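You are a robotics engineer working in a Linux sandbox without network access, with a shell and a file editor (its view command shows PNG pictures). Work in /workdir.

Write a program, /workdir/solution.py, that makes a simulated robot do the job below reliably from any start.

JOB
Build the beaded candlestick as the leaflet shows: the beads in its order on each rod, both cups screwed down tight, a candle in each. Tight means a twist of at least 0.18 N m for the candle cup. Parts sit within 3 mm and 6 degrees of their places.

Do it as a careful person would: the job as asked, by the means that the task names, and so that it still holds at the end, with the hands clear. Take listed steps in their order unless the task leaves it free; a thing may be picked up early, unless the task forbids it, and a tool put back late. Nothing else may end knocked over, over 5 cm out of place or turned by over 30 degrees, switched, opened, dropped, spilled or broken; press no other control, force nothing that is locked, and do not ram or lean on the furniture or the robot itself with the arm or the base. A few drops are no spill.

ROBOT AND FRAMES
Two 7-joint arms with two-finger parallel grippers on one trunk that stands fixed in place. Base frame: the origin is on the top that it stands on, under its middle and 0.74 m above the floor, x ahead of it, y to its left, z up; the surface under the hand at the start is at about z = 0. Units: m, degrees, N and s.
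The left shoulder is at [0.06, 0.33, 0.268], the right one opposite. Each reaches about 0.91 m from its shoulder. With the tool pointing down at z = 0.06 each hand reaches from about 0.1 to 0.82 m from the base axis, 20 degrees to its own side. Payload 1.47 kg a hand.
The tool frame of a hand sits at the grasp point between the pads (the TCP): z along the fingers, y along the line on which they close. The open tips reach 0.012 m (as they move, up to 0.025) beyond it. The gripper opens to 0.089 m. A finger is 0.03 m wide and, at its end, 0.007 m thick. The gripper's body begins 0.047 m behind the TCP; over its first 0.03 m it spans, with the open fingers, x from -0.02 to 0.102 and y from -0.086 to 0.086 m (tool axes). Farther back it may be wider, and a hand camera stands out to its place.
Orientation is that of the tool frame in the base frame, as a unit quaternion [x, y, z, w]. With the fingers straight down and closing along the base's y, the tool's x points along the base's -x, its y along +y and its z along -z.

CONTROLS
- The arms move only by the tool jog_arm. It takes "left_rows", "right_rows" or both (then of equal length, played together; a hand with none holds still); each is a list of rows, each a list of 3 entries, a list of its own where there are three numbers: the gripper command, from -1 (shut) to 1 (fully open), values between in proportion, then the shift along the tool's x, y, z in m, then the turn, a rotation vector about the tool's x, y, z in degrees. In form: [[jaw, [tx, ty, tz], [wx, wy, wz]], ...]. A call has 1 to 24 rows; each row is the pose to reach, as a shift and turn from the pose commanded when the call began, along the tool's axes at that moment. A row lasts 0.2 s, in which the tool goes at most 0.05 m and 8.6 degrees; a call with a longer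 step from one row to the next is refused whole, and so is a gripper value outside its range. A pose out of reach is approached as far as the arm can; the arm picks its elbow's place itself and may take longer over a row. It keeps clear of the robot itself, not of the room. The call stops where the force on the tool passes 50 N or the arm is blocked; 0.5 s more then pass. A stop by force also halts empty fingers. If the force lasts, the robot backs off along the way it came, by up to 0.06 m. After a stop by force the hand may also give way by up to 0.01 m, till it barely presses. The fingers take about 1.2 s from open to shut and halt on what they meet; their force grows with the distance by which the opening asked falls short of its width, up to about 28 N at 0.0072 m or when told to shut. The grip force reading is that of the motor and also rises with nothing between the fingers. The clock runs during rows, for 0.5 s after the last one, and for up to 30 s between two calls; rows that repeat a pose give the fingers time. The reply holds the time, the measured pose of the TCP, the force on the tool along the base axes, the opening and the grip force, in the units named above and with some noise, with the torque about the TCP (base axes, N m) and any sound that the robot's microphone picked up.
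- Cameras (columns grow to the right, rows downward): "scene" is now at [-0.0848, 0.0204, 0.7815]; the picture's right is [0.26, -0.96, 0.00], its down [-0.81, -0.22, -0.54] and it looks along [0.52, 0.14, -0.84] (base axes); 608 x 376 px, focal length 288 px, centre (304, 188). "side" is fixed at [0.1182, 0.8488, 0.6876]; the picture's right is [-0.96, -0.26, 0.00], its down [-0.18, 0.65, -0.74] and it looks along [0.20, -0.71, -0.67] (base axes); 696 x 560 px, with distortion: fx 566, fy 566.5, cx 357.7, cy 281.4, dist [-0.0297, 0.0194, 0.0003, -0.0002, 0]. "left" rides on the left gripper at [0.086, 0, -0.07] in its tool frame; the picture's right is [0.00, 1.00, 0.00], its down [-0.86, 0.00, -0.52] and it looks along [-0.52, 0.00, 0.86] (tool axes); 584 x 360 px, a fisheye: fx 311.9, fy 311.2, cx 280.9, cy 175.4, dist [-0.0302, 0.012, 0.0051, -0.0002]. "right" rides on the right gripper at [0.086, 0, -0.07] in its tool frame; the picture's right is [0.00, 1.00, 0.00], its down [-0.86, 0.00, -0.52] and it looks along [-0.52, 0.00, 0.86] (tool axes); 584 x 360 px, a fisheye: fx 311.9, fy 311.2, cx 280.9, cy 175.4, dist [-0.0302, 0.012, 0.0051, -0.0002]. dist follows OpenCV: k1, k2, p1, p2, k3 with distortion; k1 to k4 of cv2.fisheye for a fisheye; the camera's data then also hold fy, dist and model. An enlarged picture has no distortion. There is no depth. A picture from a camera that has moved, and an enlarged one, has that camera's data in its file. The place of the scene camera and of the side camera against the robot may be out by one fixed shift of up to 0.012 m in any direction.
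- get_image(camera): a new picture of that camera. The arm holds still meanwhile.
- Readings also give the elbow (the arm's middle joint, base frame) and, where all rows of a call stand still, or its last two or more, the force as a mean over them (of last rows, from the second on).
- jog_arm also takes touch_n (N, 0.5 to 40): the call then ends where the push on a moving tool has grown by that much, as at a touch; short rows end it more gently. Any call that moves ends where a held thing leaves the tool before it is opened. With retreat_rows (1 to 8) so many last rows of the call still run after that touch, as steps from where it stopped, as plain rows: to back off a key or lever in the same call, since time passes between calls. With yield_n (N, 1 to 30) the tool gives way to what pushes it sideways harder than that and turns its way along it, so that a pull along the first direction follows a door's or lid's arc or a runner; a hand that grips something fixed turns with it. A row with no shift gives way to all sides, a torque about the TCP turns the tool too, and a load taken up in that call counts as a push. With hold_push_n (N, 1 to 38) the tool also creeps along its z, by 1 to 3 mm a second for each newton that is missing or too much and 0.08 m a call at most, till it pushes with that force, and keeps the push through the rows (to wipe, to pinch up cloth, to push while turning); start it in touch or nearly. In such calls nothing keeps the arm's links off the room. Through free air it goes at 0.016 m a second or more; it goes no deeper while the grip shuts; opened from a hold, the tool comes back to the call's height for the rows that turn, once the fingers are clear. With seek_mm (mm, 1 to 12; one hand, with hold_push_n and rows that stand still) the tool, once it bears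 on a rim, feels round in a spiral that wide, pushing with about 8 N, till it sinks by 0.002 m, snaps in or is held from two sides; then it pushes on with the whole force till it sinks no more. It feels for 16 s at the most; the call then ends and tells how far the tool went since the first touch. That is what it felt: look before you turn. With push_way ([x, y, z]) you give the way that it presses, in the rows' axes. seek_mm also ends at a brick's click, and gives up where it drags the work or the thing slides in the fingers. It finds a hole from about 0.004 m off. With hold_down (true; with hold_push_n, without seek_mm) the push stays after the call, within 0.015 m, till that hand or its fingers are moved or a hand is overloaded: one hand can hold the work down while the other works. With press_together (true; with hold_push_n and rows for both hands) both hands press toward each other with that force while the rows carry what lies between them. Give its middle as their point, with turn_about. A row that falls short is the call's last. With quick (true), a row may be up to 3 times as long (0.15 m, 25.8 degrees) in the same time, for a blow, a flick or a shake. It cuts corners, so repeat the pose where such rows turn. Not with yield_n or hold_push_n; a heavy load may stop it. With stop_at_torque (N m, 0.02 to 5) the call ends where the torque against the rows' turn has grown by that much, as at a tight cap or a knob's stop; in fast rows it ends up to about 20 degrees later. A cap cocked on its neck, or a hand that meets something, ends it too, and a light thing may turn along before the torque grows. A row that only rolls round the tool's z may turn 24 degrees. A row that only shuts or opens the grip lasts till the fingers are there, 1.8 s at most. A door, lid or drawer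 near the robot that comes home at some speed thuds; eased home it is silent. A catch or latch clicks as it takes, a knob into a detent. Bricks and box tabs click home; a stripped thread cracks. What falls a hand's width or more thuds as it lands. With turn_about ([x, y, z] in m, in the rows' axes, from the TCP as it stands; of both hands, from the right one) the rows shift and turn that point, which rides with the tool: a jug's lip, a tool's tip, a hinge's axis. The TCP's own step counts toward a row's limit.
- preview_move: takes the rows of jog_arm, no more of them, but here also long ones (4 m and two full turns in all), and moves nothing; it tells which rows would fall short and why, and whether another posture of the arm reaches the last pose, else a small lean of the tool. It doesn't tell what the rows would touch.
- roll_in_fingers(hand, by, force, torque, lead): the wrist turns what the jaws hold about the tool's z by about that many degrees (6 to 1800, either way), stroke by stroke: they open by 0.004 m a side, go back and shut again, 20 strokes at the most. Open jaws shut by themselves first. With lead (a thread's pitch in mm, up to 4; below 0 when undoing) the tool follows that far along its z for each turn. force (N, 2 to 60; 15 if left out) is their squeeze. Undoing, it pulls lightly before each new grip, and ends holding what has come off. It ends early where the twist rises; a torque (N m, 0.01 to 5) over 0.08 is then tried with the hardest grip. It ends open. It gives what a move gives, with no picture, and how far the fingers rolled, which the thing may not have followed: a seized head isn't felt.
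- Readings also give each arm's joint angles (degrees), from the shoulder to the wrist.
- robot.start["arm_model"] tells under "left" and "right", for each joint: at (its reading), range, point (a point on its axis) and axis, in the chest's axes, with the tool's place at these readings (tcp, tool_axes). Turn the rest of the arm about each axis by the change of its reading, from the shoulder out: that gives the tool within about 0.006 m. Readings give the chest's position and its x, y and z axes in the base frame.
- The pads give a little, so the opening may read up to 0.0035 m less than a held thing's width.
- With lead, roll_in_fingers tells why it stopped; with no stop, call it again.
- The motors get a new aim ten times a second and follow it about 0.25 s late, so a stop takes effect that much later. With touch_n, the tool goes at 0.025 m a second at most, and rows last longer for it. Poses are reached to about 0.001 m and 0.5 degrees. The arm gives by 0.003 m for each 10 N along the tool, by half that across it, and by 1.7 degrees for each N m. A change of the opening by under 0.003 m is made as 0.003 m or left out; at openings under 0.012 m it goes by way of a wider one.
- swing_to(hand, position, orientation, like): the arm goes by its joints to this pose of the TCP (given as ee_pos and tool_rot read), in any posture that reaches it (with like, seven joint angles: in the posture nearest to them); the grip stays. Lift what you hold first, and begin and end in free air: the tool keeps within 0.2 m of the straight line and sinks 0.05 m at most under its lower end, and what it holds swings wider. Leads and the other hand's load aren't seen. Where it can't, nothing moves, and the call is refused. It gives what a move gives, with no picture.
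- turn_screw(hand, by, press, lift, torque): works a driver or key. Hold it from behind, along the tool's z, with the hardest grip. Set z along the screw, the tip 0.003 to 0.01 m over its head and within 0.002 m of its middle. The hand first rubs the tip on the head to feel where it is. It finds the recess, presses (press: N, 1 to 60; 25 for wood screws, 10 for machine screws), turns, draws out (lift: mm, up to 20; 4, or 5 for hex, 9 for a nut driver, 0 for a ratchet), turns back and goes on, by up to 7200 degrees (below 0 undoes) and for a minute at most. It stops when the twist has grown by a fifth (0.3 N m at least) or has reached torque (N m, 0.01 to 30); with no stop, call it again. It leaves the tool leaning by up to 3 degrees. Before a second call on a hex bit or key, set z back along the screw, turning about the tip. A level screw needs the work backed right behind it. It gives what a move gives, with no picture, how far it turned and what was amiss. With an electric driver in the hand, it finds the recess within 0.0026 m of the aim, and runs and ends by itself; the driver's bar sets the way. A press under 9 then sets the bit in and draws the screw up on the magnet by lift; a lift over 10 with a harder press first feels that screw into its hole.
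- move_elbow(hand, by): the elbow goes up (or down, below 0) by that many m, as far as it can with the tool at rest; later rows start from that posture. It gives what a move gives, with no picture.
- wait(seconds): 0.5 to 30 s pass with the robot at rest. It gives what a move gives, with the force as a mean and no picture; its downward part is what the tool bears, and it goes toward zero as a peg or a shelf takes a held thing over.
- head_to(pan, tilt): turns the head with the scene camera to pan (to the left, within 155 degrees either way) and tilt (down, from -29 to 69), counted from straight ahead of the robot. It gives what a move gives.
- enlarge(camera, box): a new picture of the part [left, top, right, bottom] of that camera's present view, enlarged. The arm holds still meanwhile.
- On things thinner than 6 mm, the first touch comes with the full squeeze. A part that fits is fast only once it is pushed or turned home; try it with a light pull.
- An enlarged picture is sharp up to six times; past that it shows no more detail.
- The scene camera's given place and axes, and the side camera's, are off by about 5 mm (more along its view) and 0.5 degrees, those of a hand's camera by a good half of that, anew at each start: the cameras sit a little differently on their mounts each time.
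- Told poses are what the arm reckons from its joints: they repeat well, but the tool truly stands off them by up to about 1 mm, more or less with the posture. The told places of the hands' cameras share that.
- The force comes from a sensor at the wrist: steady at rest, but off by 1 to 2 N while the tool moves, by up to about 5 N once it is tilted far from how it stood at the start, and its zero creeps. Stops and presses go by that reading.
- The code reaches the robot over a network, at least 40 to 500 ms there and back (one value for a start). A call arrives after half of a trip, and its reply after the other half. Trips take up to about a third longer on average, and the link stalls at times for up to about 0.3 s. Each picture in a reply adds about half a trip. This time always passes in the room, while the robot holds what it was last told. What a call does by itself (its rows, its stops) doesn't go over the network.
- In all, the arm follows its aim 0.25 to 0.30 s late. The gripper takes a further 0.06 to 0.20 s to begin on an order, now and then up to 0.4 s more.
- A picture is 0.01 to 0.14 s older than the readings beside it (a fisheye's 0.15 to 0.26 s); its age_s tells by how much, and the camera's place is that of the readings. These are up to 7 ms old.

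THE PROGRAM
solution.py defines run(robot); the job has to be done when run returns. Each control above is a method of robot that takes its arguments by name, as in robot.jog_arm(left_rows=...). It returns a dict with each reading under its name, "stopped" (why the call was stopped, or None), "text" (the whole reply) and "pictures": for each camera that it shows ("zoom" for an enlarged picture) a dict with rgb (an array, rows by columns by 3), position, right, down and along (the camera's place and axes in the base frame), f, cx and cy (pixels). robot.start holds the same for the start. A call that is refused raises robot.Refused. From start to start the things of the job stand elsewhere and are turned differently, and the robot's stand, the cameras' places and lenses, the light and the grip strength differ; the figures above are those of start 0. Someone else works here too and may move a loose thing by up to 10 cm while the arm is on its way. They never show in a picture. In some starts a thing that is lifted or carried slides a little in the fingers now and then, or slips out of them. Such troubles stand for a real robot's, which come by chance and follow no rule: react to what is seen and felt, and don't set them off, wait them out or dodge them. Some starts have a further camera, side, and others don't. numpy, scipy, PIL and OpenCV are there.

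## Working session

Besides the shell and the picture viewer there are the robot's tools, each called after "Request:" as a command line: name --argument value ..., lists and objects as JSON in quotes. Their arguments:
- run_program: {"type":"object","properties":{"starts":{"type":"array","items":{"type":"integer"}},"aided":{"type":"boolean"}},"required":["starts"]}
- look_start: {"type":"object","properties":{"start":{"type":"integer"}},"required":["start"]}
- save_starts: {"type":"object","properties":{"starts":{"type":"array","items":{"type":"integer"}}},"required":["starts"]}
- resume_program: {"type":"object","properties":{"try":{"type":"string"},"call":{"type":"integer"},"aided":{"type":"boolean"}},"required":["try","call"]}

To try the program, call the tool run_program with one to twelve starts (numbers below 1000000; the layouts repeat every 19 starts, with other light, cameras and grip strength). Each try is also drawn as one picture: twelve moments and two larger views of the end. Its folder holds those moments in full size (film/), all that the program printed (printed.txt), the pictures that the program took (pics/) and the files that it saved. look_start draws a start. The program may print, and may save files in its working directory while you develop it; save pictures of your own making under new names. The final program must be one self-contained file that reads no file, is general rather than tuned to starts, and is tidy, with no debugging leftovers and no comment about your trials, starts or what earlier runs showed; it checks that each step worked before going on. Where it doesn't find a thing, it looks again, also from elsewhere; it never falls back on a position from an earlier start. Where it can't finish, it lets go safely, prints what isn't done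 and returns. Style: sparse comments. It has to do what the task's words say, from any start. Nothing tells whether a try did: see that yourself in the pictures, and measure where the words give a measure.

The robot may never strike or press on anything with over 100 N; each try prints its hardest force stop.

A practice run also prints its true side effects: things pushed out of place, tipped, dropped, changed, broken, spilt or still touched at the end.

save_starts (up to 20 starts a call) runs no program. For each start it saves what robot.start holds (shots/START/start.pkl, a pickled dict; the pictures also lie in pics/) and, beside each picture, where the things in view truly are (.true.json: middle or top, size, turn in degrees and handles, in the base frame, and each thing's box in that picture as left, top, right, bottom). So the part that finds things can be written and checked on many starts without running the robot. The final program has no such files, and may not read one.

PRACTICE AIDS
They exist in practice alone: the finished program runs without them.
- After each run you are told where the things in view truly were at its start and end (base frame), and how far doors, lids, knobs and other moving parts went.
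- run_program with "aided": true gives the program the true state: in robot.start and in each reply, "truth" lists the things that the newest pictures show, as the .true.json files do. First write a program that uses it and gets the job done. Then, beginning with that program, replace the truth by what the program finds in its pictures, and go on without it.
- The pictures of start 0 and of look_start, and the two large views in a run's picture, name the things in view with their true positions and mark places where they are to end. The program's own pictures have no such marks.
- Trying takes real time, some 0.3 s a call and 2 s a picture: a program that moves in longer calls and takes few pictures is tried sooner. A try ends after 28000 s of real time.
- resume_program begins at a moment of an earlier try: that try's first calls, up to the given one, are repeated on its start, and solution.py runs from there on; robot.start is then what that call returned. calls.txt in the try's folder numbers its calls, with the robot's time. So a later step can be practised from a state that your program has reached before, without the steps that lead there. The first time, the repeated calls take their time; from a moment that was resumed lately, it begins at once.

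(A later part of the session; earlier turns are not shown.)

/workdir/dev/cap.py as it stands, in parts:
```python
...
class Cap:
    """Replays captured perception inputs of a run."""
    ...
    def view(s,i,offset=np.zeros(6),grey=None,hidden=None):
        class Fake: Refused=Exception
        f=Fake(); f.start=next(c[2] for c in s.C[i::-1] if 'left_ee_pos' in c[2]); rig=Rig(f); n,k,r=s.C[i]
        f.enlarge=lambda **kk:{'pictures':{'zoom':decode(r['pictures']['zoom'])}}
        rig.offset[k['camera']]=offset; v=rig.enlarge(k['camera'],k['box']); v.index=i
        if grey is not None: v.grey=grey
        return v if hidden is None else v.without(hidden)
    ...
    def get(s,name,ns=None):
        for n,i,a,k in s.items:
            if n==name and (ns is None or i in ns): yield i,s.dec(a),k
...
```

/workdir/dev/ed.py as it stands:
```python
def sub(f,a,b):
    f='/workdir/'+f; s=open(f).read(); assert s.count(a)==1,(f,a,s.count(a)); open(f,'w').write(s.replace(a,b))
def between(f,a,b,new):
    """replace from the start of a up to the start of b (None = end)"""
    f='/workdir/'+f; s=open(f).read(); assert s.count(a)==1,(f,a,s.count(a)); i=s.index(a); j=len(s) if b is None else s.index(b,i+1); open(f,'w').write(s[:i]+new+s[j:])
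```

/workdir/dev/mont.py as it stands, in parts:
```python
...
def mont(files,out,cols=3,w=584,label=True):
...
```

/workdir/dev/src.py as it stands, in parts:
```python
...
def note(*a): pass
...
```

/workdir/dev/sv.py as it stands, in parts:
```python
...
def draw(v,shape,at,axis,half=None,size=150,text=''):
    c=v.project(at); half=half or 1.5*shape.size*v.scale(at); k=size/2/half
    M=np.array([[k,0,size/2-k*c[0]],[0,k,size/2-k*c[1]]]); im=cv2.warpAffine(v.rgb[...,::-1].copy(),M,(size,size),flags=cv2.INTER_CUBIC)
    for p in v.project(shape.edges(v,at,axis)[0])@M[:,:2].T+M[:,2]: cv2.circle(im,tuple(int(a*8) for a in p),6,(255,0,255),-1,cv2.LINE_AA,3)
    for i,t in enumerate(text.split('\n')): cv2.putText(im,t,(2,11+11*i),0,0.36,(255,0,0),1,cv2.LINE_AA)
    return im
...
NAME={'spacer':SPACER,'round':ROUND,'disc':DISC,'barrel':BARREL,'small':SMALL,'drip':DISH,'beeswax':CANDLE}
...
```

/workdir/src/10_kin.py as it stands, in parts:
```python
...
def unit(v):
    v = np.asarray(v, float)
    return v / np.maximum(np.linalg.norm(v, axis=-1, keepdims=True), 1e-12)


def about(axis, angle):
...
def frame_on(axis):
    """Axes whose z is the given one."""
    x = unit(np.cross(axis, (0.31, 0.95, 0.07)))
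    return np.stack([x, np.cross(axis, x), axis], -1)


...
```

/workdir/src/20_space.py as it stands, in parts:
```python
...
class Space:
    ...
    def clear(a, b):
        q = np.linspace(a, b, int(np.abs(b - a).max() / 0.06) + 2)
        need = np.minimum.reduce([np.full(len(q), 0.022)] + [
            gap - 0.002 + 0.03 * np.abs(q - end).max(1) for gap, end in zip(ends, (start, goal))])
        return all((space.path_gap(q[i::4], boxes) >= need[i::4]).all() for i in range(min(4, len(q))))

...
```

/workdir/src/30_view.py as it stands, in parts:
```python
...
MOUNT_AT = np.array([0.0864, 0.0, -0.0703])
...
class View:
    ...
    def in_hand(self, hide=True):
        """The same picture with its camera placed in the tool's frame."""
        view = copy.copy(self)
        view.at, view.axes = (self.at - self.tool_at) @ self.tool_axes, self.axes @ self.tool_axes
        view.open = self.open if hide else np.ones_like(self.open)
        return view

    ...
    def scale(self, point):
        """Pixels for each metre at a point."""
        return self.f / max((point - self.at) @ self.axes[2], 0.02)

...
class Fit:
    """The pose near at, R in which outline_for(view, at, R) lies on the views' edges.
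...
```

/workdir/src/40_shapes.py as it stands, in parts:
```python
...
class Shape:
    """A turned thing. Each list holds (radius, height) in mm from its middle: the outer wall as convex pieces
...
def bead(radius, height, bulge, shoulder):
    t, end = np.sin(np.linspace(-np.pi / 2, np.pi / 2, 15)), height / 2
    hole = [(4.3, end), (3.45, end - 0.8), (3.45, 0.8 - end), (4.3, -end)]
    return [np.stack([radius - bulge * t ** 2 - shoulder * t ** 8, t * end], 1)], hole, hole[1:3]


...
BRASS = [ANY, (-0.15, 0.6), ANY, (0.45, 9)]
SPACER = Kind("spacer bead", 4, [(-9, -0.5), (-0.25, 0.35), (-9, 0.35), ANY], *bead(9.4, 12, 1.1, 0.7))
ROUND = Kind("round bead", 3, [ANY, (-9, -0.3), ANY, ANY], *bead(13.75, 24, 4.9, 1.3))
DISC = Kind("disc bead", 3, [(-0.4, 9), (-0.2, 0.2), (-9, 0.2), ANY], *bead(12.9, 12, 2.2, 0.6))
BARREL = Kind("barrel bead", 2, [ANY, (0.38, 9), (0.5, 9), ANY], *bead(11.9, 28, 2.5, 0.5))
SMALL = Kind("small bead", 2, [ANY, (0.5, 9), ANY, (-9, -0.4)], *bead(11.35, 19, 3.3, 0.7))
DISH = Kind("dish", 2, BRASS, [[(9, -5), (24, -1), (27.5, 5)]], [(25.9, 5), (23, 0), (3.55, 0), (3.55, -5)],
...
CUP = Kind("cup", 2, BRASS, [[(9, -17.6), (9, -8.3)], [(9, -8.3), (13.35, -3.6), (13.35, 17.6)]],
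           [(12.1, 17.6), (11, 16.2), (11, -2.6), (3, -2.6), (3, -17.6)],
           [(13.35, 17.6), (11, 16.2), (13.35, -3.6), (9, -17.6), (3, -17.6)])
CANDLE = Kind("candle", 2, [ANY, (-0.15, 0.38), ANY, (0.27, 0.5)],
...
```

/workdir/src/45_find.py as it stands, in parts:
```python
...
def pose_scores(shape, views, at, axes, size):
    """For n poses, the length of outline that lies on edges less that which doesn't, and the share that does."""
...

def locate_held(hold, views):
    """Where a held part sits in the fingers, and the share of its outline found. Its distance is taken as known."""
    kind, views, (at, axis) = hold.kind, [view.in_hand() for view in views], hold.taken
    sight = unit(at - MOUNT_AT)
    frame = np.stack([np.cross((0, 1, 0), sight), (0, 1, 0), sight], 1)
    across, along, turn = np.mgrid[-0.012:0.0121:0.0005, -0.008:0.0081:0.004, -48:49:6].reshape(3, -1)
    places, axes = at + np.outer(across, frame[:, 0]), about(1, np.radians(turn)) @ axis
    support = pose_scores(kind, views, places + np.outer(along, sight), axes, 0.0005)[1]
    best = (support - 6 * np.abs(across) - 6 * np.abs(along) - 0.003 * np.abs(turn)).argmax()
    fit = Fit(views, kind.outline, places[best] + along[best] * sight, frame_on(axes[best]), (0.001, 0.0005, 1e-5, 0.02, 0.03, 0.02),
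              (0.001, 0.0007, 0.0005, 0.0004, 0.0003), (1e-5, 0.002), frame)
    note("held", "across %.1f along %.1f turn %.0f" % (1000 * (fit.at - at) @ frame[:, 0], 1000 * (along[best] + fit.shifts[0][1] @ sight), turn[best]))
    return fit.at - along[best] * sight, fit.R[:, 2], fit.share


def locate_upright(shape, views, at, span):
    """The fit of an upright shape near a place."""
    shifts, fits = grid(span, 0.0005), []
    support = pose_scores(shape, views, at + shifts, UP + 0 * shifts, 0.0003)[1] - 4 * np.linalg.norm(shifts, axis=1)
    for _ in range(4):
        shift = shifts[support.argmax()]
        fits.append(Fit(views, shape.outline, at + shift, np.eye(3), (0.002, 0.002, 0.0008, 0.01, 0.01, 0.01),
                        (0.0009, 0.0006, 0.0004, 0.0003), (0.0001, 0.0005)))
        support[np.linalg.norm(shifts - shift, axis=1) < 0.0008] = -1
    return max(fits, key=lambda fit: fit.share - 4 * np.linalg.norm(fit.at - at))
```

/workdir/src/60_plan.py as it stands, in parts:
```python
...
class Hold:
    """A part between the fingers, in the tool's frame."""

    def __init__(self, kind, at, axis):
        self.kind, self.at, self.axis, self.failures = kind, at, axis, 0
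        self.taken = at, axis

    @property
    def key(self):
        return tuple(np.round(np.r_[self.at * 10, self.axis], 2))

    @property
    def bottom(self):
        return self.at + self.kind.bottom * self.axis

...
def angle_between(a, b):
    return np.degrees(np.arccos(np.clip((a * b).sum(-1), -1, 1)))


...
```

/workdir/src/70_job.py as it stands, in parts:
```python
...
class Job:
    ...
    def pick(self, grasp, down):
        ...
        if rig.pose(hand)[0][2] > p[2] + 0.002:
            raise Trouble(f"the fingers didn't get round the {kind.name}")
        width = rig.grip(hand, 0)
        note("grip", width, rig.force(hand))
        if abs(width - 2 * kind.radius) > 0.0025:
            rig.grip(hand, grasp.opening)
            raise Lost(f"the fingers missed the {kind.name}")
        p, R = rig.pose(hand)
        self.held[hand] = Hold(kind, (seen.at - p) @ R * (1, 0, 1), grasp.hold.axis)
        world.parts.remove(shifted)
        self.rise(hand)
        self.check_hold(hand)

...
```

View /workdir/view/a.png

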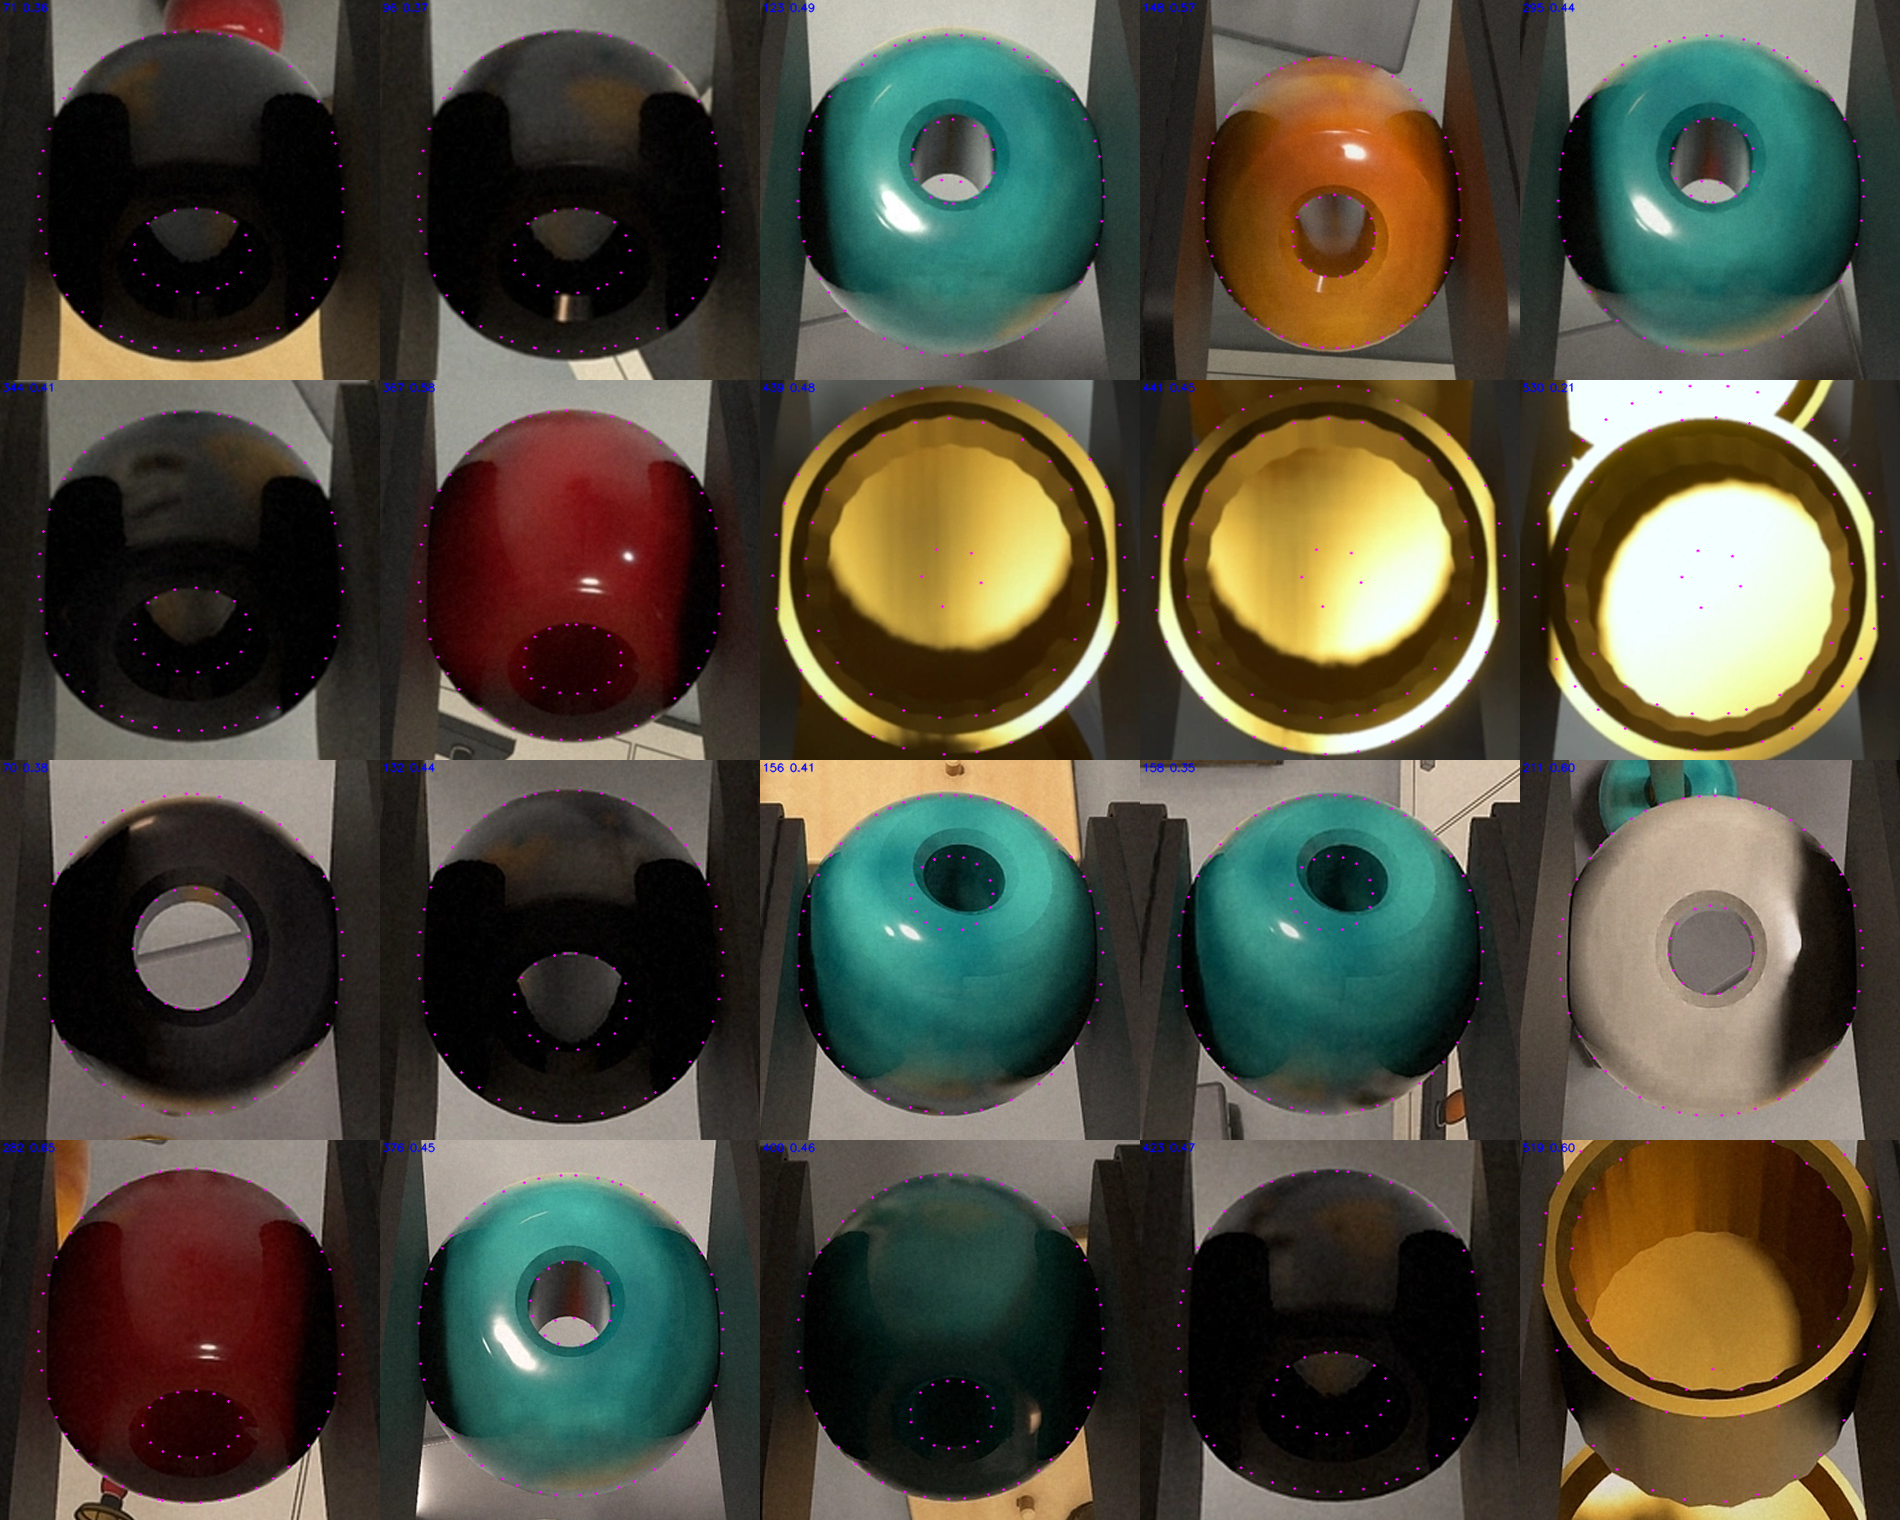

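```bash
cd /workdir/dev; cat > t11.py <<'EOF'
from cap import *
def bead2(radius,height,bulge,shoulder,ch,cd):
    t,end=np.sin(np.linspace(-np.pi/2,np.pi/2,15)),height/2
    hole=[(ch,end),(3.45,end-cd),(3.45,cd-end),(ch,-end)]
    return [np.stack([radius-bulge*t**2-shoulder*t**8,t*end],1)],hole,hole
P0={SPACER:[9.4,12,1.1,0.7,4.4,0.8],ROUND:[13.75,24,4.9,1.3,4.4,0.8],DISC:[12.9,12,2.2,0.6,4.4,0.8],BARREL:[11.9,28,2.5,0.5,4.4,0.8],SMALL:[11.35,19,3.3,0.7,4.4,0.8]}
D={k:[] for k in P0}
for run in('019_start0','019_start8'):
  c=Cap(run)
  for i,(hold,views),k in c.get('locate_held'):
    if hold.kind in D and (run,i) not in(('019_start8',156),('019_start8',158)):
        v=views[0].in_hand(); at,axis=hold.taken; sight=unit(at-MOUNT_AT); frame=np.stack([np.cross((0,1,0),sight),(0,1,0),sight],1)
        ac=np.arange(-0.004,0.0041,0.0004); pl=at+np.outer(ac,frame[:,0]); b=pose_scores(hold.kind,[v],pl,axis+0*pl,0.0004)[1].argmax()
        v.cache.clear(); D[hold.kind].append((v,pl[b],axis,frame))
def score(kind,p):
    sh=Shape(*bead2(*p)); out=[]
    for v,at,axis,frame in D[kind]:
        fit=Fit([v],sh.outline,at,frame_on(axis),(0.001,0.0005,1e-5,0.01,0.01,0.01),(0.001,0.0006,0.0004,0.0003),(1e-5,0.0003),frame); out.append(fit.share)
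    return np.mean(out)
for name in sys.argv[1:]:
    kind=globals()[name]; p=np.array(P0[kind],float); best=score(kind,p); print(name,len(D[kind]),'start %.3f'%best)
    for step in(0.3,0.15):
        for k in(3,2,0,4,5,1):
            for sgn in(-1,1):
                moved=False
                while True:
                    q=p.copy(); q[k]+=sgn*step*(0.5 if k in(0,1) else 1)
                    if q[3]<-0.01 or q[5]<0.1: break
                    s=score(kind,q)
                    if s>best+0.003: best,p,moved=s,q,True
                    else: break
                if moved: break
    print(name,p,'%.3f'%best,flush=True)
    for v,*_ in D[kind]: v.cache.clear()
EOF
python3 t11.py SPACER DISC > /tmp/a.txt 2>&1 & python3 t11.py ROUND BARREL SMALL > /tmp/b.txt 2>&1; wait; cat /tmp/a.txt /tmp/b.txt
```

```text
SPACER 17 start 0.407
SPACER [ 9.4  12.3   1.1   0.4   4.55  1.1 ] 0.605
DISC 12 start 0.557
DISC [12.9  12.15  2.2   0.75  4.55  1.1 ] 0.614
ROUND 10 start 0.512
ROUND [13.75 24.    4.6   1.    4.55  0.8 ] 0.558
BARREL 8 start 0.594
BARREL [11.9  27.85  2.5   0.2   4.55  0.95] 0.642
SMALL 8 start 0.642
SMALL [11.35 19.3   3.3   1.    4.55  1.1 ] 0.719
```

```bash
cd /workdir/dev; python3 - <<'EOF'
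from ed import *
sub('src/40_shapes.py','''    hole = [(4.3, end), (3.45, end - 0.8), (3.45, 0.8 - end), (4.3, -end)]
    return [np.stack([radius - bulge * t ** 2 - shoulder * t ** 8, t * end], 1)], hole, hole[1:3]''',
'''    hole = [(4.55, end), (3.45, end - 1.1), (3.45, 1.1 - end), (4.55, -end)]
    return [np.stack([radius - bulge * t ** 2 - shoulder * t ** 8, t * end], 1)], hole, hole''')
sub('src/40_shapes.py','bead(9.4, 12, 1.1, 0.7)','bead(9.45, 12, 1.0, 0.3)')
sub('src/40_shapes.py','bead(13.75, 24, 4.9, 1.3)','bead(13.75, 24, 4.6, 1.0)')
sub('src/40_shapes.py','bead(12.9, 12, 2.2, 0.6)','bead(12.9, 12, 2.15, 0.65)')
sub('src/40_shapes.py','bead(11.9, 28, 2.5, 0.5)','bead(11.9, 28, 2.5, 0.3)')
sub('src/40_shapes.py','bead(11.35, 19, 3.3, 0.7)','bead(11.35, 19, 3.2, 0.8)')
sub('src/40_shapes.py','''           [(12.1, 17.6), (11, 16.2), (11, -2.6), (3, -2.6), (3, -17.6)],
           [(13.35, 17.6), (11, 16.2), (13.35, -3.6), (9, -17.6), (3, -17.6)])''',
'''           [(12.1, 17.6), (11, 16.2), (11, -2.6), (0, -2.6), (0, -8), (3, -8), (3, -17.6)],
           [(13.35, 17.6), (12.1, 17.6), (11, 16.2), (11, -2.6), (13.35, -3.6), (9, -17.6), (3, -17.6)])''')
between('src/45_find.py','def locate_held','def locate_upright','''def locate_held(hold, views):
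    """Where a held part sits in the fingers, and the share of its outline found. Its distance is taken as known."""
    kind, views, (at, axis) = hold.kind, [view.in_hand() for view in views], hold.taken
    sight = unit(at - MOUNT_AT)
    frame = np.stack([np.cross((0, 1, 0), sight), (0, 1, 0), sight], 1)
    across, along = np.mgrid[-0.012:0.0121:0.0005, -0.008:0.0081:0.004].reshape(2, -1)
    places = at + np.outer(across, frame[:, 0]) + np.outer(along, sight)
    sideways = (0, -5, 5, -10, 10, -15, 15) if kind.is_bead else (0,)
    axes = np.array([about(1, math.radians(a)) @ unit(axis + (0, math.radians(b), 0))
                     for b, a in product(sideways, (0, *range(-45, 46, 5)))])
    doubt = np.minimum(angle_between(axes, axis) / hold.play, 4) / 20
    support = pose_scores(kind, views, np.tile(places, (len(axes), 1)), np.repeat(axes, len(places), 0), 0.0004)[1]
    support, fits = support.reshape(len(axes), -1) - 6 * np.abs(across) - 6 * np.abs(along), []
    for k in (0, *np.argsort(doubt / 3 - support.max(1))[:6]):
        i = support[k].argmax()
        fit = Fit(views, kind.outline, places[i], frame_on(axes[k]), (0.001, 0.0005, 1e-5, 0.02, 0.02, 0.02),
                  (0.001, 0.0006, 0.0004, 0.0003), (1e-5, 0.002), frame)
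        fits.append((fit.share - doubt[k] - 8 * abs(across[i]), fit.at - along[i] * sight, fit.R[:, 2], fit.share, along[i] + fit.shifts[0][1] @ sight))
    best = max(fits, key=lambda fit: fit[0])
    note("held", "across %.1f along %.1f turn %.0f" % (1000 * (best[1] - at) @ frame[:, 0], 1000 * best[4], angle_between(best[2], axis)), "%.2f vs %.2f" % (best[3], fits[0][3]))
    return best[1:4]


''')
sub('src/60_plan.py','''    """A part between the fingers, in the tool's frame."""

    def __init__(self, kind, at, axis):
        self.kind, self.at, self.axis, self.failures = kind, at, axis, 0
        self.taken = at, axis
''','''    """A part between the fingers, in the tool's frame; play is how far its axis may have been misjudged (degrees)."""

    def __init__(self, kind, at, axis, play=3.0):
        self.kind, self.at, self.axis, self.play = kind, at, axis, play
        self.taken, self.failures = (at, axis), 0
''')
sub('src/70_job.py','''* (1, 0, 1), grasp.hold.axis)''','''* (1, 0, 1), grasp.hold.axis, 3.0 if seen.axis[2] == 1 else 10.0)''')
EOF
cat > t12.py <<'EOF'
from cap import *
import src
ims=[]
for run in sys.argv[1:]:
  c=Cap(run)
  for i,(hold,views),k in c.get('locate_held'):
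    if not hasattr(hold,'play'): hold.play=10 if i in(70,108,110,156,158,211,213,306,308,519,521) and run=='019_start8' else 3
    L=[]; src.note=lambda *a:L.append(' '.join(a)); t0=time.time()
    at,axis,share=locate_held(hold,views); v=views[0]
    tr=[t for t in c.C[i][2].get('truth',[]) if NAME.get(t['name'].split()[0]) is hold.kind and np.linalg.norm(v.tool_at+v.tool_axes@at-t['centre'])<0.015]
    turn=angle_between(axis,hold.taken[1])
    if turn>2.5 or share<0.5 or hold.kind is CUP:
        print(run[-2:],i,hold.kind.name[:5],L[0],'tilt',tr and tr[0]['tilt'],'%.1fs'%(time.time()-t0))
        ims.append(draw(v.in_hand(),hold.kind,at,axis,half=1.3*hold.kind.radius*v.in_hand().scale(at),size=300,text='%d %.2f'%(i,share)))
mont(ims[:30],'/workdir/view/a.png',6,300)
EOF
python3 t12.py 019_start0 019_start8
```

```text
t0 439 cup held across 0.6 along -0.0 turn 0 0.64 vs 0.64 tilt [] 0.6s
t0 441 cup held across 0.7 along -0.2 turn 0 0.62 vs 0.62 tilt [] 0.1s
t0 457 cup held across 0.7 along 0.2 turn 0 0.65 vs 0.65 tilt [] 0.1s
t0 459 cup held across 0.7 along 0.5 turn 0 0.62 vs 0.62 tilt [] 0.1s
t0 474 cup held across 0.6 along 0.1 turn 0 0.68 vs 0.68 tilt [] 0.1s
t0 476 cup held across 0.7 along 0.5 turn 0 0.62 vs 0.62 tilt [] 0.1s
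t0 530 cup held across 0.5 along 0.0 turn 0 0.61 vs 0.61 tilt [] 0.1s
t0 532 cup held across 0.4 along -0.4 turn 1 0.59 vs 0.59 tilt [] 0.1s
t8 108 space held across 0.0 along 8.7 turn 0 0.40 vs 0.40 tilt 1 0.4s
t8 156 round held across 0.8 along 1.3 turn 12 0.67 vs 0.46 tilt 168 0.3s
t8 158 round held across 0.8 along 1.7 turn 13 0.62 vs 0.38 tilt 168 0.3s
t8 519 cup held across 0.2 along -0.3 turn 1 0.76 vs 0.76 tilt [] 0.1s
t8 521 cup held across 0.2 along -0.3 turn 1 0.70 vs 0.70 tilt [] 0.1s
```

```bash
cd /workdir && wc -l src/*.py && ls runs | tail -20 && cat dev/build.sh
```

```text
    11 src/00_head.py
    84 src/10_kin.py
   283 src/20_space.py
   236 src/30_view.py
   126 src/40_shapes.py
   341 src/45_find.py
   124 src/50_rig.py
   113 src/55_world.py
   221 src/60_plan.py
   602 src/70_job.py
  2141 total
011_start0
012_start0
013_start0
014_start0
015_start0
015_start1
015_start2
015_start3
015_start4
015_start5
015_start6
015_start7
015_start8
015_start9
016_start0
017_start0
018_start0
019_start0
019_start8
020_start0
#!/bin/bash
cd /workdir; cat src/*.py dev/rec.py dev/common.py ${1:-dev/e.py} > solution.py; python3 -c "import ast;ast.parse(open('solution.py').read())"
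```

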